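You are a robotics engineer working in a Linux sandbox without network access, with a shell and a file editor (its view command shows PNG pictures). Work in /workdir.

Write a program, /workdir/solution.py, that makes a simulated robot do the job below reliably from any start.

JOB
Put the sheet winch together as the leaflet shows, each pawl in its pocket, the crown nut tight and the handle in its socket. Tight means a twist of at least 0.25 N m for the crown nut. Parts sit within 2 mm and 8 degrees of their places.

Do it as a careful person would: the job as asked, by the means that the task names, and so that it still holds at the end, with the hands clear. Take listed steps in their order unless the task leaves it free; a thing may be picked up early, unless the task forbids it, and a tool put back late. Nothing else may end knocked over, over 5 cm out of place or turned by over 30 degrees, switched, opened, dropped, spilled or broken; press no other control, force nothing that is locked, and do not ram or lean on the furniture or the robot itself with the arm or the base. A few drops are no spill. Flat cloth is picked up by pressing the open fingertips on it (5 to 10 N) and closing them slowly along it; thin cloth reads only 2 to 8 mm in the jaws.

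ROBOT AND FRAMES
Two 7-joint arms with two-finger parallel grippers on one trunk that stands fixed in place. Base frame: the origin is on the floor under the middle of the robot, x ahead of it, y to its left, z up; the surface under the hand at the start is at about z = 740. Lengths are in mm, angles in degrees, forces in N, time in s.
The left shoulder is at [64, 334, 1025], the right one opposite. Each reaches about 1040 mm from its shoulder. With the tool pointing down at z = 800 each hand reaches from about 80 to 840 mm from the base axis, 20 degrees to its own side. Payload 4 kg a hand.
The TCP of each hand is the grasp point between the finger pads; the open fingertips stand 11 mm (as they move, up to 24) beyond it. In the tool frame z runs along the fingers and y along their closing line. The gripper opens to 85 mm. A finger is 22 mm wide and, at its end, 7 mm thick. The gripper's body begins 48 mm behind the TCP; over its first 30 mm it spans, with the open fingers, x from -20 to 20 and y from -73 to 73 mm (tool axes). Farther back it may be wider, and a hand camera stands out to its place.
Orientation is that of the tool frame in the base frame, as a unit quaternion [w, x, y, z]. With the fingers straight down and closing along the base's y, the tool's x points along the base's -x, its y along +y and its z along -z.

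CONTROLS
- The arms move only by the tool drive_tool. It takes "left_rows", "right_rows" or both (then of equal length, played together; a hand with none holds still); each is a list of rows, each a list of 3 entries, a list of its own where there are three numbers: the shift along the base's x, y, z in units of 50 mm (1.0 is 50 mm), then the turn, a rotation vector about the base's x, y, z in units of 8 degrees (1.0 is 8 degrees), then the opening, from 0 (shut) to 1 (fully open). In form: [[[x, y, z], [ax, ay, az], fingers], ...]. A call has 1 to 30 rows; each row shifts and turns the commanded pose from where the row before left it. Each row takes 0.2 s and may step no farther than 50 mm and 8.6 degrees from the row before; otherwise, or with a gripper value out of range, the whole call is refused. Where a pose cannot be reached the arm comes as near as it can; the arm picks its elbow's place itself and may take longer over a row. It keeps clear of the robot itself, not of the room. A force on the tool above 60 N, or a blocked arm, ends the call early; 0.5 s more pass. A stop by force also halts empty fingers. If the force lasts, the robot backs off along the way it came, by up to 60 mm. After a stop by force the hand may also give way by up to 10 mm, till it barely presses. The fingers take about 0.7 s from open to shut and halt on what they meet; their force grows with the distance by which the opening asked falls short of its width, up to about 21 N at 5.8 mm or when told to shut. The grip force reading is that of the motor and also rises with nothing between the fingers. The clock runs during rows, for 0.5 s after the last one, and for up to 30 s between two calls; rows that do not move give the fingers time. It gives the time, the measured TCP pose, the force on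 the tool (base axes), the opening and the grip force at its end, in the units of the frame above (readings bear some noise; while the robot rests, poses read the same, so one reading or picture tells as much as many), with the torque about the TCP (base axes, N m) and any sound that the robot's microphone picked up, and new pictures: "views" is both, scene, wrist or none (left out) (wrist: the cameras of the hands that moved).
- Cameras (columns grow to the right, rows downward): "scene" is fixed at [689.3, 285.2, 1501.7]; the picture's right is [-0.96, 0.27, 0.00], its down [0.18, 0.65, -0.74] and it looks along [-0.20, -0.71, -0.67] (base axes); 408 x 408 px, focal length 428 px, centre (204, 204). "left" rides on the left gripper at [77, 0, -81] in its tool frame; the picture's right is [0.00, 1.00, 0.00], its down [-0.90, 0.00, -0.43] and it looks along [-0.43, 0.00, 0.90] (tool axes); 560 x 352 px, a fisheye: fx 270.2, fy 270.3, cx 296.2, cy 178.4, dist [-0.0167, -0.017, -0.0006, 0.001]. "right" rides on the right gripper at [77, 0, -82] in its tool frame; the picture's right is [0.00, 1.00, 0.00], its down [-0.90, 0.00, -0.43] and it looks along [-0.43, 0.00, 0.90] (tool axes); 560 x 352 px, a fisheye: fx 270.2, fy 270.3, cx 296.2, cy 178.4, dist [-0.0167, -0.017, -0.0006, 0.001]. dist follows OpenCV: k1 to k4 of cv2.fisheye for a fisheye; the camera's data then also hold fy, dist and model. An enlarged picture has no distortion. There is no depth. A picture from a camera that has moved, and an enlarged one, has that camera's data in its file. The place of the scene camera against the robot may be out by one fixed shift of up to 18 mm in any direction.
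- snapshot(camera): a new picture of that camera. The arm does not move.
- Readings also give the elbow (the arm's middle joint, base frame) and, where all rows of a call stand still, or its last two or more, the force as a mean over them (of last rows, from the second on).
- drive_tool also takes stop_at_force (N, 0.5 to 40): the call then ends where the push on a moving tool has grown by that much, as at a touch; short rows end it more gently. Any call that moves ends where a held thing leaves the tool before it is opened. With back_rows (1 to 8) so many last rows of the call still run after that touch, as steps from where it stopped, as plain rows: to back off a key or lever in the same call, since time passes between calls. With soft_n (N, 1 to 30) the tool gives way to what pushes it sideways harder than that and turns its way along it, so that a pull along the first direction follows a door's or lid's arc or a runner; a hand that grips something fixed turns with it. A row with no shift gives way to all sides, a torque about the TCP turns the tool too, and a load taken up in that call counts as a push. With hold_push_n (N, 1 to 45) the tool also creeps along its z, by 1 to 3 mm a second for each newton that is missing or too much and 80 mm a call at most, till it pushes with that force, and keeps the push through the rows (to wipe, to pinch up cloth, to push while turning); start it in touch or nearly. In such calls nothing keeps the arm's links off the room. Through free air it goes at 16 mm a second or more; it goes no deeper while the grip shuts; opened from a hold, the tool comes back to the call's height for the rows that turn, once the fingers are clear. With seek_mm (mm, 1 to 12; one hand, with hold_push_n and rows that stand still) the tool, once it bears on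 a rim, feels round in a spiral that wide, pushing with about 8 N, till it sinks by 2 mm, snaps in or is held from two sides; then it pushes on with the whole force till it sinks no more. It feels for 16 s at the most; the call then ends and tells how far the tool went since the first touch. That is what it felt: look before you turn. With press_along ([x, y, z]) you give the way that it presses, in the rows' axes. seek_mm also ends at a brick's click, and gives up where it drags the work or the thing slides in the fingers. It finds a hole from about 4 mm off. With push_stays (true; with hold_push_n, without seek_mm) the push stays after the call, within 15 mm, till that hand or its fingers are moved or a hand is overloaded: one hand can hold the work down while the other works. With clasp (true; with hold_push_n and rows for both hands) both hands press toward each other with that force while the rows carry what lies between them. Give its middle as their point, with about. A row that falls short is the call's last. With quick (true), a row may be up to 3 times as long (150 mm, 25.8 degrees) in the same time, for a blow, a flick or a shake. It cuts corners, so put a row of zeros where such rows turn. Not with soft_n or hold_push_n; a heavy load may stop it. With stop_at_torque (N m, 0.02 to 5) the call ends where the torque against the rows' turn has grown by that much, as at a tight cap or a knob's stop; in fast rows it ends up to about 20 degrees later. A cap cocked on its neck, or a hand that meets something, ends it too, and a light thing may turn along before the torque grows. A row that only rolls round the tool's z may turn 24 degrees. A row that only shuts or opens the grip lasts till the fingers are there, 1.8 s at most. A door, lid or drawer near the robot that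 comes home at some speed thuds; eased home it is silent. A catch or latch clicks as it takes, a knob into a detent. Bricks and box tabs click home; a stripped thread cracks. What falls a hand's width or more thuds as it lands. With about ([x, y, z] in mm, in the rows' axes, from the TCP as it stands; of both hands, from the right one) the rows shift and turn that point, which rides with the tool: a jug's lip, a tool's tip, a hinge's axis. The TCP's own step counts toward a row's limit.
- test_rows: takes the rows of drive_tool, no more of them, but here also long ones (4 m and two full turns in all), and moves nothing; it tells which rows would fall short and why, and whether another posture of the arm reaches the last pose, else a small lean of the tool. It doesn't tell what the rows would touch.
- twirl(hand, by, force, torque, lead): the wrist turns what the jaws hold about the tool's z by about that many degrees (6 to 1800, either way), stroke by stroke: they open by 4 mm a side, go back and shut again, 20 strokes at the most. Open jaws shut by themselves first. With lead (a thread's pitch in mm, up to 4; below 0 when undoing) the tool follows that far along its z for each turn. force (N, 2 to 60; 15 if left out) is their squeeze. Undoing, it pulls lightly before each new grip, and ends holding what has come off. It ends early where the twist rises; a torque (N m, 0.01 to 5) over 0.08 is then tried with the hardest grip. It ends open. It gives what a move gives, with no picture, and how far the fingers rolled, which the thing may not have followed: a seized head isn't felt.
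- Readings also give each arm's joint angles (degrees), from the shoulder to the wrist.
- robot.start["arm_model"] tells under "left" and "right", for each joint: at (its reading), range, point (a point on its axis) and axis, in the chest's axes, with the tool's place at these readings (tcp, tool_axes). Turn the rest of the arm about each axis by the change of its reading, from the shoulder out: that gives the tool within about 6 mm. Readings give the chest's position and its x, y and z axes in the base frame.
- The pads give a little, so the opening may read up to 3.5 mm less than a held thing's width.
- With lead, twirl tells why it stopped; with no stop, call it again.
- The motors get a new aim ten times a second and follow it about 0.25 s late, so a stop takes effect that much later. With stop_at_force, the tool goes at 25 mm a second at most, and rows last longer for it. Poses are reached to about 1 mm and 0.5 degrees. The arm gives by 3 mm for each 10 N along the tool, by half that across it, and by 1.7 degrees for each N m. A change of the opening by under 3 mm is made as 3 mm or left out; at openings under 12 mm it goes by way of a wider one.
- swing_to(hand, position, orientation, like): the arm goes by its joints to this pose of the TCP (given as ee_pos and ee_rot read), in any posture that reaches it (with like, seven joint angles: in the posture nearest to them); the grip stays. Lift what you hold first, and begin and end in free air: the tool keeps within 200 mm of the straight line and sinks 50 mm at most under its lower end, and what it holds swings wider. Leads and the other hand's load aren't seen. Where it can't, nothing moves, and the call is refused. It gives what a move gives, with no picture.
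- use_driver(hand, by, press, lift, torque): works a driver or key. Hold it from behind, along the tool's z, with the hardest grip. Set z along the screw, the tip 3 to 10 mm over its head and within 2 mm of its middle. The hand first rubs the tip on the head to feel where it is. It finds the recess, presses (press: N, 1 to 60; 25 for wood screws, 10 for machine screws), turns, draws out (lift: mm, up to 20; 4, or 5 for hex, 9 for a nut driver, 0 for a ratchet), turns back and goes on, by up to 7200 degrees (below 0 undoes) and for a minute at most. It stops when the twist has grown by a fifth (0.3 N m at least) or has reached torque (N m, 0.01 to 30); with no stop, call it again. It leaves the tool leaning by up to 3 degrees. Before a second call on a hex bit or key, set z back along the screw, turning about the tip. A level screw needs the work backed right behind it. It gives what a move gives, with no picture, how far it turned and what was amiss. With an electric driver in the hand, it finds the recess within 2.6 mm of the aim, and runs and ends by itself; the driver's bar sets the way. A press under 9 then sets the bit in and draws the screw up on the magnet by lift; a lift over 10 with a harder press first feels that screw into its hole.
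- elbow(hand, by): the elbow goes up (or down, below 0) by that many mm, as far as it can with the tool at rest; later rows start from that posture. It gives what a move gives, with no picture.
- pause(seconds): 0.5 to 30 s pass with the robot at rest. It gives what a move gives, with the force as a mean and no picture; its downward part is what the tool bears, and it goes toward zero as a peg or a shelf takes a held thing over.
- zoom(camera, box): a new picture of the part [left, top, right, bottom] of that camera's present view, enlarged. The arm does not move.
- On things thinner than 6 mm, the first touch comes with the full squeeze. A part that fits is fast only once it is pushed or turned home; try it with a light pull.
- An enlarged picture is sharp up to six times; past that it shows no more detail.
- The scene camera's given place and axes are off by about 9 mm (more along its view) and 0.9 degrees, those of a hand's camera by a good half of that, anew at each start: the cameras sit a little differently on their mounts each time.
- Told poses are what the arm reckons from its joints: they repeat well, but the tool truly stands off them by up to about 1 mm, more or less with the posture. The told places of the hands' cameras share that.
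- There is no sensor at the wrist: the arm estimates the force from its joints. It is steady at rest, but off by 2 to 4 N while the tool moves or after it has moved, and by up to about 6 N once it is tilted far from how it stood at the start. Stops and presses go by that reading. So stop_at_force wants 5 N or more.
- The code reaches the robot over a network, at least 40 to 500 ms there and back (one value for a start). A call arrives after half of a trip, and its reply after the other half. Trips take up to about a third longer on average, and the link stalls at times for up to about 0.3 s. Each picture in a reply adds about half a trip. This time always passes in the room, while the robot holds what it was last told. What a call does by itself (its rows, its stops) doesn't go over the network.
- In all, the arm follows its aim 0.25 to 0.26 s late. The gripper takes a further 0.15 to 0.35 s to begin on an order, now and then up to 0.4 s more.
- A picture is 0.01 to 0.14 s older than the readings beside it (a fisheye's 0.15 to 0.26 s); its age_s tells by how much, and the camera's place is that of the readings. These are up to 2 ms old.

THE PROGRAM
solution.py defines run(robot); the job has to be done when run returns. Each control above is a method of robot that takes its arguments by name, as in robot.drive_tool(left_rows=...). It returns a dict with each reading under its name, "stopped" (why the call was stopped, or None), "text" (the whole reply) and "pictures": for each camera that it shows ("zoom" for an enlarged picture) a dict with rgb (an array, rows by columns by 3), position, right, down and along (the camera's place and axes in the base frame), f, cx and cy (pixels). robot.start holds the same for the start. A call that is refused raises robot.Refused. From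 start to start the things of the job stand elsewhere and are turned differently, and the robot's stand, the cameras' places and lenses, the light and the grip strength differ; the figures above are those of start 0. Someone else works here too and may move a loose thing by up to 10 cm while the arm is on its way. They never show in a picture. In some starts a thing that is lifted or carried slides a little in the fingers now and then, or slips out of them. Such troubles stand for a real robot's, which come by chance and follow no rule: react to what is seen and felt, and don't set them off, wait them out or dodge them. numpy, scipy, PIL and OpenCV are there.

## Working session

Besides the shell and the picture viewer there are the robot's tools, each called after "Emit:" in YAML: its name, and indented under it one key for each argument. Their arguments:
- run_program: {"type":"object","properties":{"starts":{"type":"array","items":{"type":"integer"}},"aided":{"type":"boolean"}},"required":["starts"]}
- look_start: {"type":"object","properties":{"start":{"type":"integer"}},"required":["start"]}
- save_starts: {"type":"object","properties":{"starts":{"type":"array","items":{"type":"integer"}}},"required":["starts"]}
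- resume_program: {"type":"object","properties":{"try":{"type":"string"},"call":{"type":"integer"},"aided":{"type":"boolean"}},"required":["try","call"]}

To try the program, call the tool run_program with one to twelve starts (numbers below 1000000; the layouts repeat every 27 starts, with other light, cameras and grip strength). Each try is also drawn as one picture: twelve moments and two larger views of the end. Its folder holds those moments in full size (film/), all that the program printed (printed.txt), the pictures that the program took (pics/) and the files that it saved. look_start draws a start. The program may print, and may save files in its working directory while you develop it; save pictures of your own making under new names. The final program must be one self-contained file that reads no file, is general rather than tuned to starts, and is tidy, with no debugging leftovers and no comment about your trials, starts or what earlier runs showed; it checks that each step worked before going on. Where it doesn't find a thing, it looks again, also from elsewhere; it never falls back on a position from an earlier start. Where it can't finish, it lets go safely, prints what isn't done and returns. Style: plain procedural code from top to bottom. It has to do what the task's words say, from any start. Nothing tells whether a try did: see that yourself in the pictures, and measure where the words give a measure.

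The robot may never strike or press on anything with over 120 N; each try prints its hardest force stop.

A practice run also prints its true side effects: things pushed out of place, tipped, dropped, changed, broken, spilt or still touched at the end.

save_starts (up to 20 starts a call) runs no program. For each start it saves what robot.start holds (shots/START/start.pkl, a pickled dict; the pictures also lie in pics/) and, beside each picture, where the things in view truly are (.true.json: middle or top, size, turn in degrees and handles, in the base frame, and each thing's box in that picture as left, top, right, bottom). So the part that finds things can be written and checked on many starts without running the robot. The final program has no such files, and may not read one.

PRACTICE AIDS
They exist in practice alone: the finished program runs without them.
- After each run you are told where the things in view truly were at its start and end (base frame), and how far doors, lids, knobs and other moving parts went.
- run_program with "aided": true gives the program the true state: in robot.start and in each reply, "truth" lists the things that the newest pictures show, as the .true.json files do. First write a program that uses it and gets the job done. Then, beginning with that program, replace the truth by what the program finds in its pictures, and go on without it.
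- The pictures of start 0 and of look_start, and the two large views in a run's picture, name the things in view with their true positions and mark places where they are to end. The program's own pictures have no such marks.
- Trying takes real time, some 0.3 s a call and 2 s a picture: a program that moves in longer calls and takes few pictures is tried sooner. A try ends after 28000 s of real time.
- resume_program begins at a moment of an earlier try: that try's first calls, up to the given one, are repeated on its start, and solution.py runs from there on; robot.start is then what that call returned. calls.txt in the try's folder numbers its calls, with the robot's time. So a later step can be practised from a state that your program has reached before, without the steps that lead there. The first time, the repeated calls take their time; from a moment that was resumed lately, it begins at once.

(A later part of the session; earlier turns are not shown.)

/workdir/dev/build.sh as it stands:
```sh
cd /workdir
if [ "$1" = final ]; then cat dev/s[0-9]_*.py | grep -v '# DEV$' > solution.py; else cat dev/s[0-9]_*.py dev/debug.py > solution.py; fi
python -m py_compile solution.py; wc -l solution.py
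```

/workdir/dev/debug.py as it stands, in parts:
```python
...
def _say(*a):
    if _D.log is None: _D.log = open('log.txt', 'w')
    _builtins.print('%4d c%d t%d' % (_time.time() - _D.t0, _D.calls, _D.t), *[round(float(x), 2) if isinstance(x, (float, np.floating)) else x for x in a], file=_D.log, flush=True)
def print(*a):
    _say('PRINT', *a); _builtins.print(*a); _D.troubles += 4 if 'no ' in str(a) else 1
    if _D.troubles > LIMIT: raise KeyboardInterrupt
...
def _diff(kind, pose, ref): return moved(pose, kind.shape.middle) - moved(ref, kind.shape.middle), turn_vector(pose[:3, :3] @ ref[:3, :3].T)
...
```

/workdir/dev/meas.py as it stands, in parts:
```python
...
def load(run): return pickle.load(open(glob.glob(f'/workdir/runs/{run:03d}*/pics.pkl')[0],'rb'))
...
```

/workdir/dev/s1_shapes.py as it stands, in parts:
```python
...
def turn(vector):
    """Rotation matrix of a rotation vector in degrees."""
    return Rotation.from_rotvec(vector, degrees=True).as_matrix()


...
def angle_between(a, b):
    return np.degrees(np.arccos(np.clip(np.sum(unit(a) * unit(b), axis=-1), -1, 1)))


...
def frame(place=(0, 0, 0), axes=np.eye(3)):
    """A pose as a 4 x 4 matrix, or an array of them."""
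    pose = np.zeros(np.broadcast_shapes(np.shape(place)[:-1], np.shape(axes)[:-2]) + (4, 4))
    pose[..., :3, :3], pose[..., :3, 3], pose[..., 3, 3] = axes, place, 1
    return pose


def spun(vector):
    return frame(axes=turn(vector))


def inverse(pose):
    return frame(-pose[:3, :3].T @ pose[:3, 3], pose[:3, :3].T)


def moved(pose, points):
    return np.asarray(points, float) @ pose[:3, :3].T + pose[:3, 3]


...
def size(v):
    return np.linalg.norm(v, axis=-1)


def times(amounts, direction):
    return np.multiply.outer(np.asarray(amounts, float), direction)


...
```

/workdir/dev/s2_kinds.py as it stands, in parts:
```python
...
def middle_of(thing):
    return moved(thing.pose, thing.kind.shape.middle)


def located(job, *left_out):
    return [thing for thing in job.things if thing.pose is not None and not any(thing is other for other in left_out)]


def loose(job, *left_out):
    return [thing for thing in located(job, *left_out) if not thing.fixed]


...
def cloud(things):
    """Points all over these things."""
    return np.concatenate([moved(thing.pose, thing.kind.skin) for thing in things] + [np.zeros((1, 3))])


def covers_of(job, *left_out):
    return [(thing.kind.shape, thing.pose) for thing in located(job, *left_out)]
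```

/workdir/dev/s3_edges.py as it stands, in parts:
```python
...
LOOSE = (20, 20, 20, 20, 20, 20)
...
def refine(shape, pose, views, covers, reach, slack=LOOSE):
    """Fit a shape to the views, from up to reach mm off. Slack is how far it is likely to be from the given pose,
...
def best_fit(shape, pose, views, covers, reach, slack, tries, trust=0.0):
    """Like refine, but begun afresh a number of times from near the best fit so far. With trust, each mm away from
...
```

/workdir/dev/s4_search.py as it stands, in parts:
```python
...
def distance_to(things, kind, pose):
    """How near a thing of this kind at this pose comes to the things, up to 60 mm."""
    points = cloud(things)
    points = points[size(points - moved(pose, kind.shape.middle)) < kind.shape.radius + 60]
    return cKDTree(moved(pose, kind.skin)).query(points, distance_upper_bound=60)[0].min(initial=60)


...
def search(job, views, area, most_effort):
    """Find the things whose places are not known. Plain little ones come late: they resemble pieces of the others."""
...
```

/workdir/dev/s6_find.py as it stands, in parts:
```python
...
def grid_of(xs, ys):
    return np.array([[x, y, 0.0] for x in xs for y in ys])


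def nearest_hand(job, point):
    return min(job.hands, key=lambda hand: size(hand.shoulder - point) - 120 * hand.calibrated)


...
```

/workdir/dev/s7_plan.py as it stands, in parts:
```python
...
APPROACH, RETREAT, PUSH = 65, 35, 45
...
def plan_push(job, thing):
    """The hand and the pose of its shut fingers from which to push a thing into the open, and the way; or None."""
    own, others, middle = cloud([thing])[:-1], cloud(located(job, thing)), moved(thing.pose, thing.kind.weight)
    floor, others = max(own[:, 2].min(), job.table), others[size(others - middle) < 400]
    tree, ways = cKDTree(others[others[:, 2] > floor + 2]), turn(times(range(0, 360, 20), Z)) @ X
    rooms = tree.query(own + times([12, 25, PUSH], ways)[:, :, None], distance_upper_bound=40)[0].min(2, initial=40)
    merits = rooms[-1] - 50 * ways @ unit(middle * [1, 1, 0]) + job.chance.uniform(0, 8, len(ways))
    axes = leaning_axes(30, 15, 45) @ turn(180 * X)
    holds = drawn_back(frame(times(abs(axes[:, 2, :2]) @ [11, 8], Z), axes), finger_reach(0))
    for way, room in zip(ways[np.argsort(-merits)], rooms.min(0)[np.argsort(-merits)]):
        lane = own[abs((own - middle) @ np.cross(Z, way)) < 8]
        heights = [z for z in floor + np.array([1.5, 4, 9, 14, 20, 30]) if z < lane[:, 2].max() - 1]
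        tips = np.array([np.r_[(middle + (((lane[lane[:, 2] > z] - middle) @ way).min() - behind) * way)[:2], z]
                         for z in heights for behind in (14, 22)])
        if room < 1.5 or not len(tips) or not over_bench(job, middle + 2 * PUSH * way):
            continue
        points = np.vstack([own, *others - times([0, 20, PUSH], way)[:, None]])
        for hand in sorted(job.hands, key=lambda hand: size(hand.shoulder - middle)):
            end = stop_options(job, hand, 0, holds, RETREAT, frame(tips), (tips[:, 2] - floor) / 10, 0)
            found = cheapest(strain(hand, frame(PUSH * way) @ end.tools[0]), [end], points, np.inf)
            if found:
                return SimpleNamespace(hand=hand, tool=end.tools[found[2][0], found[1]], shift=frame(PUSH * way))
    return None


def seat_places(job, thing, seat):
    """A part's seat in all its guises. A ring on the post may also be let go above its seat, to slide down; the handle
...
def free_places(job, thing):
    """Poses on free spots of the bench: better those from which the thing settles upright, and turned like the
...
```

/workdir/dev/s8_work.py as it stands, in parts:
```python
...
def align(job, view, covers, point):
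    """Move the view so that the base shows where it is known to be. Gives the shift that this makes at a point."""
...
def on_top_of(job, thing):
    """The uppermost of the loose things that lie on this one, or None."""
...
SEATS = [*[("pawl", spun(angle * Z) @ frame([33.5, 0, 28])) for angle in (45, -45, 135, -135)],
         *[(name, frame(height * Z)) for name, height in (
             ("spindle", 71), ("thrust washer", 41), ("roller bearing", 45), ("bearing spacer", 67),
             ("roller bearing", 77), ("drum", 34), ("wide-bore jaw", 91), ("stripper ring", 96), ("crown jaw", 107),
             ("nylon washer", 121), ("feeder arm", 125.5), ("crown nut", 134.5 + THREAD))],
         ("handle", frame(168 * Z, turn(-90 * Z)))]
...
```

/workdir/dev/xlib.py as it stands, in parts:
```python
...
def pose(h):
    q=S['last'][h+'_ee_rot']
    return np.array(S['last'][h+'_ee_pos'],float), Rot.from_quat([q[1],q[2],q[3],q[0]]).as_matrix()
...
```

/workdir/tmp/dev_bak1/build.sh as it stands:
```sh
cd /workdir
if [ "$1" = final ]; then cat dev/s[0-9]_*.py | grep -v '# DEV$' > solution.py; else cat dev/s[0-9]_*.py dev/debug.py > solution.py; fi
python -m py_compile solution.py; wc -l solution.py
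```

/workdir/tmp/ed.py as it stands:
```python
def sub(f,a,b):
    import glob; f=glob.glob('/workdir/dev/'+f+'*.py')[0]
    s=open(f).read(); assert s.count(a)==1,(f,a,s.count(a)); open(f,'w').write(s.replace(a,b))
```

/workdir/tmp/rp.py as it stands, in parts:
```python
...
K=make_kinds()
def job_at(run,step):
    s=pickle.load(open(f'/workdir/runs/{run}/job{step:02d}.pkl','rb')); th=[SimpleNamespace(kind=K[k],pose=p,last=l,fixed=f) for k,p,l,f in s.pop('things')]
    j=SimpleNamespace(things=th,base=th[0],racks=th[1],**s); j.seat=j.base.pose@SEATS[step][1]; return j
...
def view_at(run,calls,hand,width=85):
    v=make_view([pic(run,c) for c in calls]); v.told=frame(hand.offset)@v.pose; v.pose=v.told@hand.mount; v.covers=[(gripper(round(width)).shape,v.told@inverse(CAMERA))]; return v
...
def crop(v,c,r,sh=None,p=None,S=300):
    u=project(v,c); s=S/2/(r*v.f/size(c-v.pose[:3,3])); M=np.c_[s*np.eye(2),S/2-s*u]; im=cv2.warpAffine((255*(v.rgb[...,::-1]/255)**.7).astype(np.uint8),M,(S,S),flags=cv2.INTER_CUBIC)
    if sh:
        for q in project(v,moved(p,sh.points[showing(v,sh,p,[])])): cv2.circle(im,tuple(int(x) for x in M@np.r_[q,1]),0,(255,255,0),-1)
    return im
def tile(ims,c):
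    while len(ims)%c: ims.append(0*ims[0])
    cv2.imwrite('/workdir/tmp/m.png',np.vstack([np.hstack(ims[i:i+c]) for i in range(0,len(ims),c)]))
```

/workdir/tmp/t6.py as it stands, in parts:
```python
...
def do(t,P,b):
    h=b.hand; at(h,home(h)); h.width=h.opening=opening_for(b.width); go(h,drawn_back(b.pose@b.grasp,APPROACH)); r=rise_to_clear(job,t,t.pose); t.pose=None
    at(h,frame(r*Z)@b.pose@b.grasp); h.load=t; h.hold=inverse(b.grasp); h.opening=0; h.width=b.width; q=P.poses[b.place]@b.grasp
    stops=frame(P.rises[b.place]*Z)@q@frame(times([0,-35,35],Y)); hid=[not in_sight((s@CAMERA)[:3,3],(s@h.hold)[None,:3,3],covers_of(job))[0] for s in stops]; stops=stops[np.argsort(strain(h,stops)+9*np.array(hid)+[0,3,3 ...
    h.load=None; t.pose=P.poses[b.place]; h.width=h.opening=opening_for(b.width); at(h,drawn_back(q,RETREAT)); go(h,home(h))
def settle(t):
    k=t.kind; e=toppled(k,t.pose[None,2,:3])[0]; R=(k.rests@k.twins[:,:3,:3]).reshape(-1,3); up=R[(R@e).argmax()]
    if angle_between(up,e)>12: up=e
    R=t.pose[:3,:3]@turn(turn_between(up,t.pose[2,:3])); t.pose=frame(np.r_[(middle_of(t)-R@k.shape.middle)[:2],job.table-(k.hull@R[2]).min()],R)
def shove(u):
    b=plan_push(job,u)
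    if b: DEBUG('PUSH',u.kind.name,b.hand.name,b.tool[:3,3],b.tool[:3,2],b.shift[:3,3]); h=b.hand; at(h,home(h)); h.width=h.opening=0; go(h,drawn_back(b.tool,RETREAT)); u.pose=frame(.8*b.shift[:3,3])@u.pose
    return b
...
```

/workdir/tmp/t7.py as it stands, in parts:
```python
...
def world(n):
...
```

View /workdir/tmp/m.png

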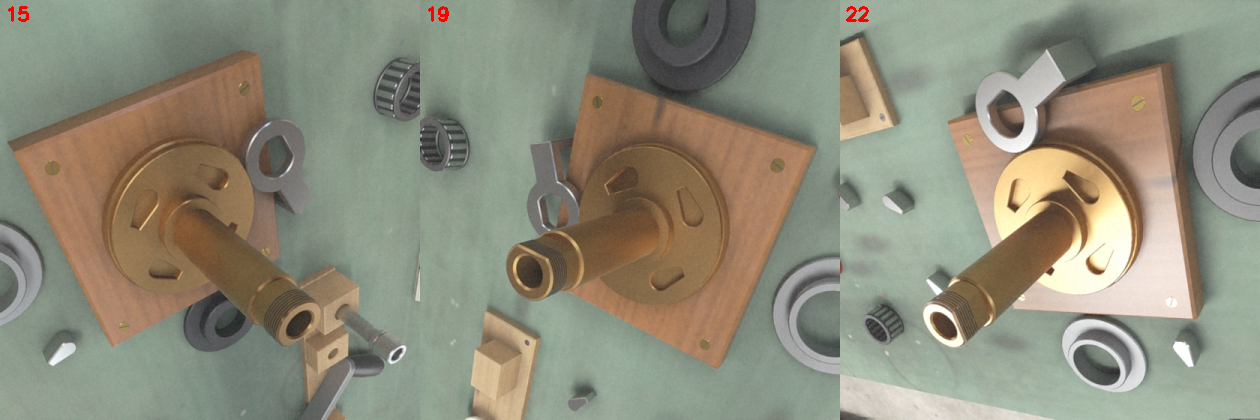

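```bash
cd /workdir && export OMP_NUM_THREADS=1 && cat > tmp/t17.py <<'EOF'
exec(open('/workdir/tmp/rp.py').read())
job=job_at('019_start36',0)
thing=next(t for t in loose(job) if t.kind.name=='feeder arm')
own, others, middle = cloud([thing])[:-1], cloud(located(job, thing)), moved(thing.pose, thing.kind.weight)
floor, others = max(own[:, 2].min(), job.table), others[size(others - middle) < 400]
tree, ways = cKDTree(others[others[:, 2] > floor + 2]), turn(times(range(0, 360, 20), Z)) @ X
for up in (0,3):
    rooms = tree.query(own + up*Z+ times([12, 25, PUSH], ways)[:, :, None], distance_upper_bound=40)[0].min(2, initial=40); print(rooms)
EOF
python tmp/t17.py; for d in runs/*/job00.pkl; do r=$(basename $(dirname $d)); echo -n "$r:$(( ${r#*start} % 27 )) "; done; ls tmp/world_*.pkl | wc -l; cat tmp/t11.py
```

```text
[[ 0.5  0.5  0.7  0.3  0.5  0.4  0.3  0.3  0.1  0.2  0.1  0.2  0.4  0.3  0.3  0.6  0.4  0.4]
 [ 2.5  1.6  0.9  0.8  0.5  0.3  0.3  0.1  0.2  0.1  0.2  0.3  0.2  0.1  0.4  0.4  0.9  1.6]
 [19.6 17.   9.6  1.3  0.8  0.3  0.3  0.2  0.1  0.2  0.1  0.4  0.1  0.4  0.5  1.5  9.6 17. ]]
[[ 3.4  3.4  3.4  3.3  3.3  1.3  0.4  0.1  0.2  0.2  0.2  0.2  0.1  0.1  0.4  3.3  3.4  3.4]
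 [ 5.   4.4  3.7  3.5  3.2  0.6  0.2  0.3  0.2  0.2  0.2  0.3  0.2  0.2  1.9  3.4  3.7  4.4]
 [20.5 18.  11.3  4.2  3.7  0.4  0.2  0.2  0.2  0.3  0.2  0.1  0.3  0.1  3.4  4.2 11.3 18. ]]
017_start32:5 018_start31:4 018_start32:5 019_start27:0 019_start31:4 019_start33:6 019_start35:8 019_start36:9 019_start41:14 020_start31:4 020_start55:1 020_start56:2 020_start57:3 020_start64:10 020_start65:11 020_start66:12 020_start72:18 021_start55:1 021_start56:2 021_start57:3 021_start61:7 021_start64:10 021_start65:11 022_start100:19 022_start82:1 022_start96:15 022_start97:16 022_start98:17 022_start99:18 025_start101:20 025_start102:21 025_start84:3 025_start85:4 025_start93:12 025_start94:13 027_start103:22 027_start104:23 027_start105:24 027_start106:25 027_start107:26 027_start128:20 12
"dropped parts: every rest of every kind at random spots, half of them against something"
import sys; __name__='x'
exec(open('/workdir/tmp/t6.py').read()); _D.log=open('/workdir/tmp/t11_%s.log'%ARGS[0],'w')
rng=np.random.default_rng(int(ARGS[1])); job=world(ARGS[0]); done=set(); n=0
def step(name,seat,most=6):
    job.seat=seat; t=next(t for t in loose(job) if t.kind.name==name)
    for it in range(most):
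        P=seat_places(job,t,seat); b=None if on_top_of(job,t) else plan_carry(job,t,P)
        if b:
            do(t,P,b)
            if P.final[b.place]: return it
            continue
        tree=cKDTree(cloud([t])[:-1])
        for u in [t]+[o for o in loose(job,t) if tree.query(cloud([o]))[0].min()<50]:
            u=on_top_of(job,u) or u; P=free_places(job,u); b=plan_carry(job,u,P)
            if b: do(u,P,b); settle(u); break
            if shove(u): break
        else: break
    return 'FAIL after %d at %s up %s near %s'%(it,moved(inverse(job.base.pose),middle_of(t)),t.pose[2,:3],[(o.kind.name,int(d)) for o in located(job,t) for d in [cKDTree(cloud([t])[:-1]).query(cloud([o]))[0].min()] if d<40])
for name,seat in SEATS:
    seat=job.base.pose@seat; t=next(t for t in loose(job) if t.kind.name==name)
    for up in t.kind.rests if name not in done else []:
      for close in (0,1):
        tree=cKDTree(cloud(located(job,t)))
        while True:
            t.pose=job.base.pose@frame([rng.uniform(-170,260),rng.uniform(-400,400),0])@spun(rng.uniform(0,360)*Z)@resting(t.kind,[up],[0])[0]; t.fixed=False
            d=tree.query(cloud([t])[:-1:3])[0].min()
            if 1.5<d<(4 if close else 999) and abs(moved(inverse(job.base.pose),middle_of(t))[:2]).max()>75: break
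        _say('CASE',name,up); r=step(name,seat); n+=1
        if type(r) is str or r>2: print(ARGS[0][-2:],name,up,close,r,flush=True)
    done.add(name); t.pose=seat; t.fixed=True
print('cases',n)
```

```bash
cd /workdir && export OMP_NUM_THREADS=1 && cat > tmp/e.py <<'EOF'
exec(open('/workdir/tmp/ed.py').read())
sub('s7','''    rooms = tree.query(own + times([12, 25, PUSH], ways)[:, :, None], distance_upper_bound=40)[0].min(2, initial=40)
''','''    sliding = own + 3 * Z + times([12, 25, PUSH], ways)[:, :, None]
    rooms = tree.query(sliding, distance_upper_bound=40)[0].min(2, initial=40)
''')
EOF
python tmp/e.py; cat > tmp/t18.py <<'EOF'
"planner over a whole job with noisy poses: prints only what is out of the ordinary"
import sys; __name__='x'
exec(open('/workdir/tmp/t6.py').read()); _D.log=open('/workdir/tmp/t18_%s.log'%ARGS[1],'w')
_pc=plan_carry; worst=[0,'']
def plan_carry(job,t,P):
    b=_pc(job,t,P)
    if b and P.exact and b.cost>worst[0]: worst[:]=round(float(b.cost),1),t.kind.name
    return b
def aside(u):
    u=on_top_of(job,u) or u; P=free_places(job,u); b=plan_carry(job,u,P)
    if b: do(u,P,b); settle(u); out.append('aside:'+u.kind.name[:6]); return True
    if shove(u):
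        out.append('push:'+u.kind.name[:6])
        if abs(moved(inverse(job.base.pose),cloud([u])[:-1])[:,:2]).max(1).min()>75 and distance_to(located(job,u),u.kind,u.pose)>3: settle(u)
        return True
def step(name,seat,most=7):
    job.seat=seat; t=next((t for t in loose(job) if t.kind.name==name),None)
    if not t: return
    for it in range(most):
        P=seat_places(job,t,seat); b=None if on_top_of(job,t) else plan_carry(job,t,P)
        if b:
            do(t,P,b)
            if P.final[b.place]: break
            out.append('regrip'); continue
        tree=cKDTree(cloud([t])[:-1])
        if not any(aside(u) for u in [t]+[o for o in loose(job,t) if tree.query(cloud([o]))[0].min()<50]): out.append('stuck')
    else: out.append('FAIL %s %s'%(name,moved(inverse(job.base.pose),middle_of(t))))
    t.pose=seat; t.fixed=True
for n in ARGS[1:]:
  for seed in eval(ARGS[0]):
    job=world(n); rng=job.chance=np.random.default_rng(seed); out=[]; worst[:]=0,''; _say('WORLD',n,seed)
    for t in loose(job):
        m=middle_of(t); t.pose=frame(m+.6*rng.normal(size=3))@spun(rng.normal(size=3)*min(1.5,30/t.kind.shape.radius))@frame(-m)@t.pose
        if abs(moved(t.pose,t.kind.hull)[:,2].min()-job.table)<3 and angle_between((t.kind.rests@t.kind.twins[:,:3,:3]).reshape(-1,3),t.pose[2,:3]).min()<8: settle(t)
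    for name,seat in SEATS:
        job.seat=job.base.pose@seat
        for t in sorted(loose(job), key=lambda thing: -middle_of(thing)[2]):
            if size(cloud([t])[:,:2]-job.base.pose[:2,3]).min()<70 and not aside(t): out.append('noclear')
        step(name,job.seat)
    print(n,seed,worst,*out,flush=True)
EOF
python - <<'EOF'
import pickle,glob,numpy as np
from types import SimpleNamespace
print({tuple(np.round(pickle.load(open(f,'rb'))['hands'][0].shoulder).tolist()) for f in glob.glob('/workdir/runs/*/job00.pkl')})
EOF
timeout 560 python tmp/t18.py "(1,2,3)" 019_start36 | cut -c1-400; grep feeder tmp/t18_019_start36.log | head -20 | cut -c1-200
```

```text
{(60.0, 330.0, 1025.0)}
019_start36 1 [9.4, 'handle'] push:feeder regrip
019_start36 2 [9.3, 'handle'] aside:feeder regrip
019_start36 3 [10.8, 'pawl'] aside:feeder regrip
   3 c0 t0 NO PLAN feeder arm False
   3 c0 t0 PUSH feeder arm right [719.1 -85.  795.7] [-0.   0.3 -1. ] [ 7.8 44.3  0. ]
  28 c0 t0 plan feeder arm left cost 6.7 w 46.0 lean 3 4 hold [-13.1   8.9  32.4] at [728.7  25.9 785.8] to [649.6 -29.2 864.6] [-0. -0.  1.]
  37 c0 t0 ASIDE feeder arm left cost 28.17 w 18.0 lean 65 64 hold [-31.8   0.    8. ] at [728.6 -31.6 785.9] to [521.4 158.2 763.7] [-0.1  0.2  1. ]
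  62 c0 t0 plan feeder arm right cost 3.62 w 18.0 lean 0 21 hold [16.5  0.  40.6] at [518.8 129.4 784.8] to [649.6 -29.2 864.6] [-0. -0.  1.]
  68 c0 t0 ASIDE feeder arm left cost 25.27 w 18.0 lean 65 64 hold [-31.8   0.    8. ] at [729.4 -31.5 786. ] to [527.4 105.6 763.7] [-0.1  0.2  1. ]
  94 c0 t0 plan feeder arm right cost 3.62 w 18.0 lean 0 21 hold [16.5  0.  40.6] at [510.7  81.9 784.8] to [649.6 -29.2 864.6] [-0. -0.  1.]
```

```bash
cd /workdir && export OMP_NUM_THREADS=1 && (python tmp/t18.py "(1,2,3)" 019_start27 022_start82 021_start56 025_start84 025_start85 018_start32 019_start33 021_start61 019_start35 021_start64 021_start65 025_start93 025_start94 > tmp/o1.txt 2>&1 & python tmp/t18.py "(1,2,3)" 019_start41 022_start96 022_start97 022_start98 022_start99 022_start100 027_start128 025_start102 027_start103 027_start104 027_start105 027_start106 027_start107 > tmp/o2.txt 2>&1; wait); echo done
```

```text
Still running in the background as job /tmp/bash_jobs.1000/c8cd39f4c485 (pid 9733).
```

```bash
cd /workdir && cat tmp/o1.txt tmp/o2.txt | sed 's/^..._start//; s/aside:/a:/g' | tr -d "[]',"; grep -c 'NO ROUTE' tmp/t18_*.log;  grep -h 'ASIDE' tmp/t18_019_start27.log tmp/t18_019_start41.log | awk '{for(i=1;i<=NF;i++) if($i=="cost" && $(i+1)>24) print}' | cut -c12-130 | head -20
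```

```text
27 1 7.2 bearing spacer a:pawl a:pawl a:pawl a:feeder
27 2 7.2 bearing spacer a:pawl a:pawl a:feeder
27 3 7.1 bearing spacer a:pawl a:pawl a:pawl a:feeder
82 1 11.0 handle regrip
82 2 10.8 handle regrip
82 3 10.8 handle regrip
56 1 8.2 thrust washer a:pawl
56 2 8.0 thrust washer a:pawl
56 3 7.9 thrust washer a:pawl
84 1 8.8 handle a:pawl regrip
84 2 8.8 handle a:pawl regrip
84 3 8.9 handle a:pawl regrip
85 1 7.6 thrust washer
85 2 7.6 thrust washer
85 3 7.6 thrust washer
32 1 8.2 thrust washer a:pawl
32 2 7.8 thrust washer a:pawl
32 3 7.9 thrust washer a:pawl
33 1 8.1 thrust washer a:handle
33 2 7.8 thrust washer a:handle
33 3 7.5 thrust washer a:handle
61 1 13.0 feeder arm
61 2 13.0 feeder arm
61 3 13.1 feeder arm
35 1 7.4 thrust washer a:handle a:pawl a:pawl a:feeder
35 2 7.4 thrust washer a:handle a:pawl a:pawl a:pawl a:pawl a:feeder
35 3 7.4 thrust washer a:handle a:feeder
64 1 7.8 thrust washer a:pawl a:handle a:feeder
64 2 7.5 thrust washer a:pawl a:handle a:feeder
64 3 7.4 thrust washer a:pawl a:handle a:feeder
65 1 8.6 nylon washer a:pawl a:pawl
65 2 8.6 nylon washer a:pawl a:pawl
65 3 8.5 nylon washer a:pawl a:pawl
93 1 7.7 thrust washer a:pawl
93 2 7.7 thrust washer a:pawl
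93 3 7.5 thrust washer a:pawl
94 1 7.5 thrust washer
94 2 7.2 thrust washer
94 3 7.0 thrust washer
41 1 8.0 thrust washer a:handle a:pawl a:pawl
41 2 7.7 thrust washer a:handle a:pawl a:pawl
41 3 7.6 thrust washer a:handle a:pawl a:pawl
96 1 9.3 handle a:handle regrip
96 2 9.3 handle a:handle regrip
96 3 9.0 handle a:handle regrip
97 1 10.9 pawl a:pawl
97 2 7.9 thrust washer a:pawl a:pawl
97 3 8.5 thrust washer a:pawl a:pawl
98 1 8.5 nylon washer a:pawl a:pawl
98 2 8.5 nylon washer a:pawl a:pawl
98 3 8.5 nylon washer a:pawl a:pawl
99 1 8.0 thrust washer
99 2 7.8 nylon washer
99 3 7.7 thrust washer
100 1 8.6 thrust washer a:pawl a:feeder
100 2 8.5 nylon washer a:pawl a:feeder
100 3 8.7 thrust washer a:pawl a:feeder
128 1 7.5 thrust washer a:pawl push:feeder a:feeder
128 2 7.6 thrust washer a:pawl push:feeder a:feeder
128 3 12.7 feeder arm a:pawl push:feeder push:feeder
102 1 8.6 nylon washer a:pawl
102 2 8.5 nylon washer a:pawl
102 3 8.5 nylon washer a:pawl
103 1 9.5 handle a:pawl a:feeder a:feeder regrip
103 2 9.5 handle a:pawl a:feeder a:feeder regrip
103 3 9.6 handle a:pawl a:feeder a:feeder regrip
104 1 7.8 thrust washer a:pawl a:feeder a:handle
104 2 7.6 thrust washer a:pawl a:feeder a:handle
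104 3 7.7 thrust washer a:pawl a:feeder a:handle
105 1 8.5 nylon washer a:pawl
105 2 8.5 nylon washer a:pawl
105 3 8.5 nylon washer a:pawl a:pawl
106 1 7.8 thrust washer a:pawl
106 2 7.6 thrust washer a:pawl
106 3 7.5 thrust washer a:pawl
107 1 10.9 nylon washer
107 2 9.6 nylon washer
107 3 9.6 nylon washer
tmp/t18_019_start27.log:0
tmp/t18_019_start36.log:0
tmp/t18_019_start41.log:0
ASIDE handle right cost 35.7 w 26.8 lean 33 30 hold [ 19.9 -75.3   8. ] at [ 876.  -529.8  770.7] to [527.3  -2.6 754.2
ASIDE handle right cost 35.91 w 26.8 lean 33 30 hold [ 19.9 -75.3   8. ] at [ 875.6 -529.7  770.7] to [527.4 -27.6 754.
ASIDE handle right cost 35.51 w 26.8 lean 25 25 hold [ 21.3 -75.3  10.9] at [ 877.  -531.1  772.1] to [537.5  44.7 754.
ASIDE feeder arm left cost 32.22 w 46.0 lean 60 29 hold [ 8.3  0.  22.7] at [682.3 151.1 760.1] to [536.8 120.7 785.4] 
ASIDE feeder arm left cost 32.27 w 46.0 lean 60 29 hold [ 8.3  0.  22.7] at [681.7 150.8 760.1] to [536.8 145.7 785.4] 
ASIDE feeder arm left cost 32.64 w 46.0 lean 59 29 hold [ 8.3  0.  22.7] at [682.5 150.5 760.1] to [563.  141.5 785.4] 
```

```bash
cd /workdir && sh dev/build.sh
```

```text
1917 solution.py
```

Emit:
run_program:
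  starts: [171,198]

```text
start 171: the program ran to its end; ended at 2410 s after 868 calls; force stops 0; side effects: winch pawl is still touched; picture: runs/033_start171/film.png
truly, at the start (base frame, mm): pawl middle [543.0, -92.0, 747.0], turned 109.0 degrees; pawl middle [591.0, 133.0, 747.0], turned -58.0 degrees; pawl middle [683.0, 208.0, 747.0], turned -70.0 degrees; pawl middle [672.0, 141.0, 747.0], turned 140.0 degrees; winch spindle middle [770.0, -180.0, 796.0], turned -90.0 degrees; thrust washer middle [763.0, 332.0, 759.0], turned -87.0 degrees; roller bearing middle [854.0, -20.0, 751.0], turned -144.0 degrees; bearing spacer middle [616.0, 304.0, 745.0], turned -58.0 degrees; roller bearing middle [540.0, 248.0, 751.0], turned -160.0 degrees; winch drum middle [939.0, 284.0, 768.0], turned 54.0 degrees; wide-bore jaw middle [524.0, -18.0, 748.0], turned -111.0 degrees; stripper ring middle [559.0, -260.0, 745.0], turned -144.0 degrees; crown jaw middle [672.0, -148.0, 747.0], turned -69.0 degrees; nylon washer middle [766.0, 245.0, 759.0], turned -90.0 degrees; feeder arm middle [727.0, -26.0, 755.0], turned 22.0 degrees; winch handle middle [765.0, -373.0, 758.0], turned 51.0 degrees
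truly, at the end (base frame, mm): pawl middle [675.0, -53.0, 776.0], turned -45.0 degrees; pawl middle [626.0, -6.0, 776.0], turned 135.0 degrees; pawl middle [626.0, -2.0, 797.0], turned 134.0 degrees; pawl middle [673.0, -6.0, 776.0], turned 45.0 degrees; winch spindle middle [770.0, -180.0, 796.0], turned -90.0 degrees; thrust washer middle [763.0, 332.0, 759.0], turned -87.0 degrees; roller bearing middle [854.0, -20.0, 751.0], turned -144.0 degrees; bearing spacer middle [616.0, 304.0, 745.0], turned -58.0 degrees; roller bearing middle [540.0, 248.0, 751.0], turned -160.0 degrees; winch drum middle [939.0, 284.0, 768.0], turned 54.0 degrees; wide-bore jaw middle [524.0, -18.0, 748.0], turned -111.0 degrees; stripper ring middle [559.0, -260.0, 745.0], turned -144.0 degrees; crown jaw middle [672.0, -148.0, 747.0], turned -69.0 degrees; nylon washer middle [766.0, 245.0, 759.0], turned -90.0 degrees; feeder arm middle [519.0, 93.0, 745.0], turned 5.0 degrees; winch handle middle [765.0, -373.0, 758.0], turned 51.0 degrees
Trying again: the pawl slipped out of the fingers
Trying again: the pawl sits badly in the fingers
Trying again: the pawl does not go in
Trying again: the pawl does not go in
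Trying again: the pawl does not go in
Trying again: the pawl does not go in
Trying again: the pawl does not go in
Trying again: the pawl does not go in
Trying again: the pawl does not go in
Trying again: the pawl does not go in
gave up (dev limit)

start 198: the program ran to its end; ended at 1409 s after 507 calls; force stops 0; side effects: none; picture: runs/033_start198/film.png
truly, at the start (base frame, mm): pawl middle [543.0, -92.0, 747.0], turned 109.0 degrees; pawl middle [591.0, 133.0, 747.0], turned -58.0 degrees; pawl middle [683.0, 208.0, 747.0], turned -70.0 degrees; pawl middle [672.0, 141.0, 747.0], turned 140.0 degrees; winch spindle middle [770.0, -180.0, 796.0], turned -90.0 degrees; thrust washer middle [763.0, 332.0, 759.0], turned -87.0 degrees; roller bearing middle [854.0, -20.0, 751.0], turned -144.0 degrees; bearing spacer middle [616.0, 304.0, 745.0], turned -58.0 degrees; roller bearing middle [540.0, 248.0, 751.0], turned -160.0 degrees; winch drum middle [939.0, 284.0, 768.0], turned 54.0 degrees; wide-bore jaw middle [524.0, -18.0, 748.0], turned -111.0 degrees; stripper ring middle [559.0, -260.0, 745.0], turned -144.0 degrees; crown jaw middle [672.0, -148.0, 747.0], turned -69.0 degrees; nylon washer middle [766.0, 245.0, 759.0], turned -90.0 degrees; feeder arm middle [727.0, -26.0, 755.0], turned 22.0 degrees; winch handle middle [765.0, -373.0, 758.0], turned 51.0 degrees
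truly, at the end (base frame, mm): pawl middle [674.0, -54.0, 776.0], turned -45.0 degrees; pawl middle [626.0, -7.0, 776.0], turned 135.0 degrees; pawl middle [626.0, -54.0, 776.0], turned -135.0 degrees; pawl middle [673.0, -6.0, 776.0], turned 46.0 degrees; winch spindle middle [650.0, -30.0, 860.0], turned -122.0 degrees; thrust washer middle [650.0, -31.0, 783.0], turned 140.0 degrees; bearing spacer middle [650.0, -30.0, 812.0], turned -21.0 degrees; roller bearing middle [650.0, -30.0, 828.0], turned -11.0 degrees; winch drum middle [650.0, -31.0, 802.0], turned 120.0 degrees; wide-bore jaw middle [650.0, -30.0, 839.0], turned -175.0 degrees; stripper ring middle [650.0, -30.0, 841.0], turned -157.0 degrees; crown jaw middle [650.0, -30.0, 854.0], turned 2.0 degrees; nylon washer middle [650.0, -30.0, 863.0], turned -108.0 degrees; feeder arm middle [638.0, -30.0, 857.0], turned -92.0 degrees; winch handle middle [651.0, -108.0, 937.0], turned -90.0 degrees; crown nut middle [650.0, -30.0, 880.0], turned 88.0 degrees
The winch is together.
```

```bash
cd /workdir && awk '/STEP 2/{p=1} p' runs/033_start171/log.txt | grep -v 'review [^p]' | head -90 | cut -c6-190
```

```text
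c189 t347 STEP 2 pawl 480
c189 t347 plan pawl right cost 4.7 w 23.0 lean 0 0 hold [ 4.   0.  24.2] at [592.2 131.  771.4] to [624.6  -5.  767.9] [0. 0. 1.]
c192 t353 v018 pick pawl 0.34 [-1.1 -0.6  0. ] [ 0.1  0.1 -0.5]
c194 t360 grip 22.8 23.0 [-0.  -0.1  0.4]
c199 t372 v019 held pawl 0.57 [ 0.3  0.6 -0.1] [-0.1  0.1 -0.5]
c200 t372 align [-0.  -1.3 -0.2] 0.43
c201 t377 call drive_tool stopped in row 18 (right hand): the held thing left the tool; the commanded pose is now the measured one
c201 t377 PRINT Trying again: the pawl slipped out of the fingers
c210 t392 align [1.  0.4 0.7] 0.4
c210 t392 align [1.4 1.4 1.2] 0.38
c210 t392 align [ 1.1  0.5 -0.1] 0.61
c210 t392 v020 seat pawl 0.09 [-0.1 -0.2 -0.5] [ 0.5 -0.  -0.4]
c210 t392 v021 post pawl 0.16 [-2.1 -0.  -2. ] [  4.9   3.  -20.3]
c219 t406 review pawl [678.7 208.6 747.3] up [ 0. -0.  1.] 0.36 0
c219 t406 plan pawl left cost 4.67 w 23.0 lean 0 0 hold [ 4.   0.  24.2] at [680.2 205.  771.5] to [624.6  -5.  767.9] [0. 0. 1.]
c222 t441 call swing_to None
c225 t446 v022 pick pawl 0.49 [ 3.   1.7 -0.1] [ 0.2 -0.1 -2.1]
c227 t453 grip 22.8 23.0 [-0.4 -0.8  0.6]
c232 t465 v023 held pawl 0.61 [-0.7  0.9 -1. ] [0.  0.  0.1]
c234 t465 align [0.2 0.1 0. ] 0.49
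c235 t470 call drive_tool stopped in row 17 (left hand): the force on the tool changed by as much as was asked; the commanded pose now lies on the row's line, as far along as the tool g
c235 t470 lowered [ 1.4 -0.6 14.7]
c236 t481 call drive_tool stopped in row 3 (left hand): it sank and bears again, or is held from two sides; the commanded pose is now the measured one the left tool went since the first
c237 t482 call drive_tool stopped in row 5 (left hand): the force on the tool changed by as much as was asked; the commanded pose now lies on the row's line, as far along as the tool go
c237 t482 lowered [ 8.3 -0.6  9.3]
c238 t495 call drive_tool stopped in row 3 (left hand): it sank and bears again, or is held from two sides; the commanded pose is now the measured one the left tool went since the first
c239 t496 call drive_tool stopped in row 4 (left hand): the force on the tool changed by as much as was asked; the commanded pose now lies on the row's line, as far along as the tool go
c239 t496 lowered [9.1 0.7 7.5]
c241 t500 call elbow None
c244 t504 v024 held pawl 0.54 [-1.3  1.4 -1.7] [-2.5 -2.3  0.3]
c245 t504 v025 slid pawl 0.6 [ 0.1 -0.2  0.2] [-10.1 -13.2  -1.2]
c246 t504 align [ 0.1 -0.3  0.1] 0.5
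c246 t504 PRINT Trying again: the pawl sits badly in the fingers
c249 t510 v026 held pawl 0.59 [ 0.  -0.2  0.4] [ 2.6 -0.5 -0.1]
c258 t532 call elbow None
c264 t539 review pawl [ 517.7 -106.6  747.5] up [-0.  0.  1.] 0.33 0
c330 t590 review pawl [ 517.6 -106.2  747.2] up [ 0. -0.  1.] 0.38 0
c330 t590 plan pawl right cost 4.7 w 23.0 lean 0 0 hold [ 4.   0.  24.2] at [ 517.5 -102.2  771.4] to [624.6  -5.  767.9] [0. 0. 1.]
c335 t631 v027 pick pawl 0.5 [ 1.2 -0.7 -0. ] [-0.   0.1  0.8]
c337 t638 grip 22.8 23.0 [ 0.7 -0.1  0.3]
c341 t645 v028 held pawl 0.6 [ 0.1  1.5 -0.9] [-0.4  0.2  0. ]
c343 t645 align [-0.  -0.1  0.1] 0.43
c344 t651 call drive_tool stopped in row 17 (right hand): the force on the tool changed by as much as was asked; the commanded pose now lies on the row's line, as far along as the tool 
c344 t651 lowered [ 1.  -0.  14.4]
c345 t668 call drive_tool None the right tool went since the first touch: [-3.7, 1.3, -0.4]
c346 t669 call drive_tool stopped in row 4 (right hand): the force on the tool changed by as much as was asked; the commanded pose now lies on the row's line, as far along as the tool g
c346 t669 lowered [-4.   2.1 14. ]
c347 t687 call drive_tool None the right tool went since the first touch: [-3.6, 0.4, -0.5]
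c348 t688 call drive_tool stopped in row 4 (right hand): the force on the tool changed by as much as was asked; the commanded pose now lies on the row's line, as far along as the tool g
c348 t688 lowered [-8.7  2.3 13.4]
c352 t694 v029 held pawl 0.58 [ 0.  -0.3  0.7] [-1.9 -2.1 -0.4]
c353 t694 align [0.2 0.1 0.1] 0.43
c354 t698 call drive_tool stopped in row 17 (right hand): the force on the tool changed by as much as was asked; the commanded pose now lies on the row's line, as far along as the tool 
c354 t698 lowered [ 0.6 -0.1 14.7]
c355 t716 call drive_tool None the right tool went since the first touch: [1.5, -2.2, -0.2]
c356 t717 call drive_tool stopped in row 5 (right hand): the force on the tool changed by as much as was asked; the commanded pose now lies on the row's line, as far along as the tool g
c356 t717 lowered [ 2.6 -2.3 14.1]
c357 t734 call drive_tool None the right tool went since the first touch: [-3.0, -1.6, -0.1]
c358 t736 call drive_tool stopped in row 4 (right hand): the force on the tool changed by as much as was asked; the commanded pose now lies on the row's line, as far along as the tool g
c358 t736 lowered [ 0.4 -4.  14. ]
c362 t742 v030 held pawl 0.52 [-0.   0.1  0.2] [ 0.9  1.9 -0. ]
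c363 t742 align [-0.   0.  -0.2] 0.42
c364 t746 call drive_tool stopped in row 17 (right hand): the force on the tool changed by as much as was asked; the commanded pose now lies on the row's line, as far along as the tool 
c364 t746 lowered [ 0.6  0.6 14.1]
c365 t763 call drive_tool None the right tool went since the first touch: [-0.6, 3.8, -0.1]
c366 t765 call drive_tool stopped in row 4 (right hand): the force on the tool changed by as much as was asked; the commanded pose now lies on the row's line, as far along as the tool g
c366 t765 lowered [ 0.5  3.3 13.8]
c367 t782 call drive_tool None the right tool went since the first touch: [-0.7, 3.9, -0.1]
c368 t784 call drive_tool stopped in row 5 (right hand): the force on the tool changed by as much as was asked; the commanded pose now lies on the row's line, as far along as the tool g
c368 t784 lowered [ 0.1  5.9 13.8]
c369 t785 PRINT Trying again: the pawl does not go in
c372 t790 v031 held pawl 0.54 [-0.2 -0.5  0.6] [-0.4  0.3 -0.1]
c384 t812 review pawl [ 518.1 -180.   747.5] up [0. 0. 1.] 0.43 0
c384 t812 plan pawl right cost 4.44 w 23.0 lean 0 0 hold [ 4.   0.  24.2] at [ 516.  -176.6  771.8] to [624.6  -5.  767.9] [0. 0. 1.]
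c387 t834 v032 pick pawl 0.6 [ 1.1  0.4 -0.3] [-0.3 -0.1 -1. ]
c389 t841 grip 22.8 23.0 [0.5 0.6 0.8]
c393 t847 v033 held pawl 0.58 [0.5 1.5 0.1] [-0.   0.6  0.4]
c395 t847 align [-0.2 -0.1  0.1] 0.42
c396 t853 call drive_tool stopped in row 17 (right hand): the force on the tool changed by as much as was asked; the commanded pose now lies on the row's line, as far along as the tool 
c396 t853 lowered [ 0.4  0.6 15. ]
c397 t870 call drive_tool None the right tool went since the first touch: [-1.5, 3.7, -0.3]
c398 t871 call drive_tool stopped in row 4 (right hand): the force on the tool changed by as much as was asked; the commanded pose now lies on the row's line, as far along as the tool g
c398 t871 lowered [-0.4  3.6 14.9]
c399 t889 call drive_tool None the right tool went since the first touch: [-1.5, 3.6, -0.2]
c400 t890 call drive_tool stopped in row 4 (right hand): the force on the tool changed by as much as was asked; the commanded pose now lies on the row's line, as far along as the tool g
c400 t890 lowered [-1.3  6.6 14.6]
c404 t896 v034 held pawl 0.61 [-0.2 -0.1 -0.4] [-0.4  0.3 -0.4]
c405 t896 align [-0.   0.2 -0.1] 0.44
c406 t900 call drive_tool stopped in row 16 (right hand): the force on the tool changed by as much as was asked; the commanded pose now lies on the row's line, as far along as the tool 
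c406 t900 lowered [-0.1 -0.5 16.4]
```

```bash
cd /workdir && export OMP_NUM_THREADS=1 && grep -n 'mount\|align\|seat\|calib' runs/033_start171/log.txt | head -28 | cut -c1-150; cat > tmp/r8.py <<'EOF'
exec(open('/workdir/tmp/rp.py').read())
run='033_start171'; job=job_at(run,2); print(job.base.pose, [h.offset for h in job.hands]); k=K['pawl']; ims=[]
job.hands[1].offset=job.hands[1].offset+[0,-1.3,-.2]
h=nearest_hand(job,moved(job.base.pose,80*Z)); print(h.name)
views=[view_at(run,[c],h) for c in (204,207,210)]
for v in views: align(job,v,covers_of(job,job.base)+[(k.shape,job.seat)],job.seat[:3,3])
for v in views: print(v.f/size(v.pose[:3,3]-job.seat[:3,3]), refine(k.shape,job.seat,[v],covers_of(job),1.5,(1,1,1,2,2,2))[1])
tile([crop(v,moved(job.seat,7*Z),35,S=420) for v in views]+[crop(v,moved(job.seat,7*Z),35,k.shape,job.seat,S=420) for v in views],3)
EOF
python tmp/r8.py
```

```text
4:  22 c15 t29 v002 calibrate base 0.44 [643.1 -23.5 745.4]
6:  28 c19 t37 v003 calibrate base 0.38 [646.7 -30.5 748.7]
7:  32 c22 t41 v004 calibrate base 0.58 [651.3 -31.3 748.6]
8:  32 c22 t41 mount [ 2.7 -0.1  9.1] [ 0.3 -0.   0.1] [648.4 -28.6 739.9] 0.54
10:  64 c60 t69 v005 calibrate base 0.57 [641.6 -37.3 736.6]
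11:  69 c63 t75 v006 calibrate base 0.41 [655.2 -25.1 731.5]
12:  73 c66 t79 v007 calibrate base 0.5 [646.  -22.7 732.2]
13:  73 c66 t79 mount [-0.5 -2.7 -9.9] [ 0.2 -0.5 -0.3] [650.  -30.2 740.2] 0.33
58: 329 c147 t259 align [-0.1  0.   0.3] 0.42
60: 338 c151 t270 v012 seat pawl 0.0 [0. 0. 0.] [0. 0. 0.]
63: 360 c165 t297 align [ 0.2 -0.1  0.3] 0.38
64: 360 c165 t297 align [0.4 0.8 0.6] 0.39
65: 360 c165 t297 align [ 0.6 -0.4 -0.7] 0.58
66: 360 c165 t297 v013 seat pawl 0.45 [-0.  -0.2 -0. ] [ 0.5 -0.4  0.5]
72: 386 c176 t323 align [-0.5  0.8 -0. ] 0.38
74: 394 c180 t332 v016 seat pawl 0.0 [0. 0. 0.] [0. 0. 0.]
75: 408 c189 t347 align [ 0.9 -0.6  0.6] 0.39
76: 408 c189 t347 align [1.1 0.  1.1] 0.38
77: 408 c189 t347 align [ 1.  -1.1 -0.5] 0.63
78: 408 c189 t347 v017 seat pawl 0.42 [ 0.8  0.2 -0.1] [ 0.2  0.4 -0.9]
84: 432 c200 t372 align [-0.  -1.3 -0.2] 0.43
87: 449 c210 t392 align [1.  0.4 0.7] 0.4
88: 449 c210 t392 align [1.4 1.4 1.2] 0.38
89: 449 c210 t392 align [ 1.1  0.5 -0.1] 0.61
90: 450 c210 t392 v020 seat pawl 0.09 [-0.1 -0.2 -0.5] [ 0.5 -0.  -0.4]
102: 535 c234 t465 align [0.2 0.1 0. ] 0.49
114: 581 c246 t504 align [ 0.1 -0.3  0.1] 0.5
141: 861 c343 t645 align [-0.  -0.1  0.1] 0.43
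[[  1.   -0.    0.  648.4]
 [  0.    1.    0.  -28.6]
 [ -0.   -0.    1.  739.9]
 [  0.    0.    0.    1. ]] [array([-1.7,  1.6, -0.1]), array([-0.5,  0.8, -0. ])]
right
   0 c0 t0 align [1.  0.4 0.7] 0.4
   0 c0 t0 align [1.4 1.5 1.2] 0.38
   0 c0 t0 align [ 1.1  0.5 -0.2] 0.61
1.9382430780078994 0.08999019289803956
1.8884518290875165 0.008922007515319073
1.7304272935899327 0.006982371860765275
```

View /workdir/tmp/m.png

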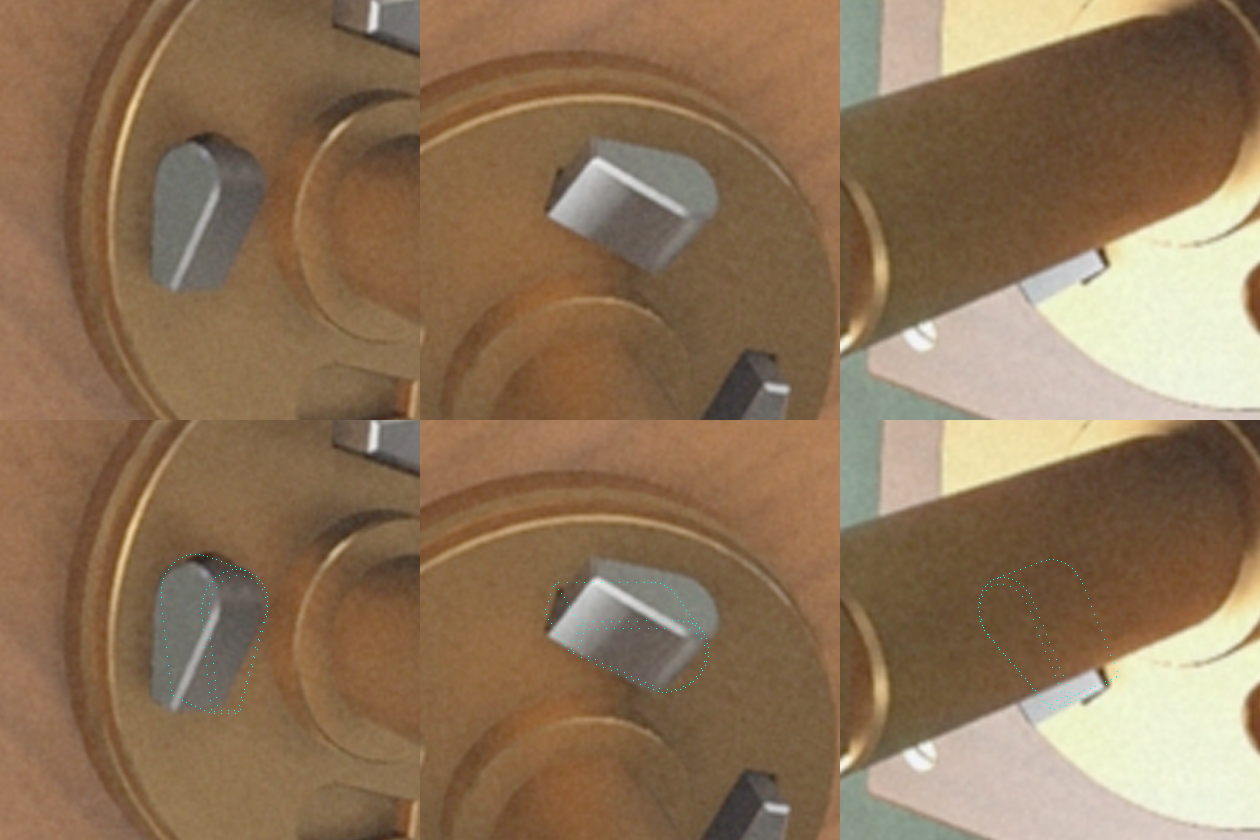

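```bash
cd /workdir && export OMP_NUM_THREADS=1 && cat > tmp/r9.py <<'EOF'
exec(open('/workdir/tmp/r8.py').read())
rng=np.random.default_rng(0); t0=time.time(); mid=frame(k.shape.middle)
G=job.seat@mid@frame(rng.normal(size=(60,3))*3+3*Z,turn(rng.normal(size=(60,3))*20))@inverse(mid)
F=sorted([best_fit(k.shape,g,views,covers_of(job),5,LOOSE,2) for g in G],key=lambda f:-f[1]); print(time.time()-t0)
for p,s in F[:12]: print(round(s,2),*_diff(k,p,job.seat))
true=F[0][0]; pickle.dump(true,open('/workdir/tmp/cocked.pkl','wb'))
V=[view_at(run,[c],h) for c in (213,216,219)]
print('search views',best_fit(k.shape,true,V,covers_of(job),2,LOOSE,2)[1],[v.f/size(v.pose[:3,3]-job.seat[:3,3]) for v in V])
t=min([t for t in loose(job) if t.kind is k],key=lambda t:size(middle_of(t)-[591,133,747])); t.pose=None
spot=np.r_[job.seat[:2,3],job.table+15]; D=DEBUG
def DEBUG(w,*a):
    if w=='fit' and a[2]>.15: print(w,moved(a[1],k.shape.middle),round(a[2],2),a[3])
    else: D(w,*a)
search(job,V,spot+grid_of(range(-120,121,40),range(-120,121,40)),2)
print('blanked',best_fit(k.shape,true,V,covers_of(job),2,LOOSE,2)[1])
t.pose=true; P=seat_places(job,t,job.seat); plan_carry(job,t,P); plan_carry(job,t,free_places(job,t))
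EOF
python tmp/r9.py | tail -n +12
```

```text
7.386645317077637
0.46 [-1.8  1.2  0.9] [-44.7 -43.9  -8.8]
0.46 [-1.8  1.2  0.9] [-44.6 -44.   -8.8]
0.42 [-1.8  1.2  1. ] [-42.1 -38.6  -5.4]
0.27 [ 0.9 -1.1 -4.9] [ 9.7 -8.9 -1.2]
0.27 [ 1.  -1.2 -5. ] [ 9.5 -9.4 -1.2]
0.26 [ 0.9 -1.  -4.8] [ 11.4 -10.2  -0.3]
0.25 [ 0.7 -0.8 -4.8] [14.3 -7.4  0.1]
0.24 [ 1.  -1.1 -5.2] [12.6 -8.4 -0.6]
0.24 [ 0.7 -0.6 -4.2] [ 15.4 -12.    2.2]
0.22 [-0.2  0.1 -1.2] [ 24.9 -25.6   7.8]
0.22 [ 0.6 -0.5 -4. ] [ 15.7 -12.9   3.1]
0.22 [ 2.3 -2.5 -5.3] [ -2.8 -21.3  -1.7]
search views 0.30615008377353237 [np.float64(1.4398422495047059), np.float64(1.4368272437518137), np.float64(1.4286522859440345)]
fit [623.4 -52.9 768.9] 0.16 1
fit [623.5 -52.9 769.1] 0.16 2
fit [621.3  -7.1 773.2] 0.17 2
blanked 0.16963765112052817
  46 c0 t0 NO PLAN pawl True
  49 c0 t0 NO PLAN pawl False
```

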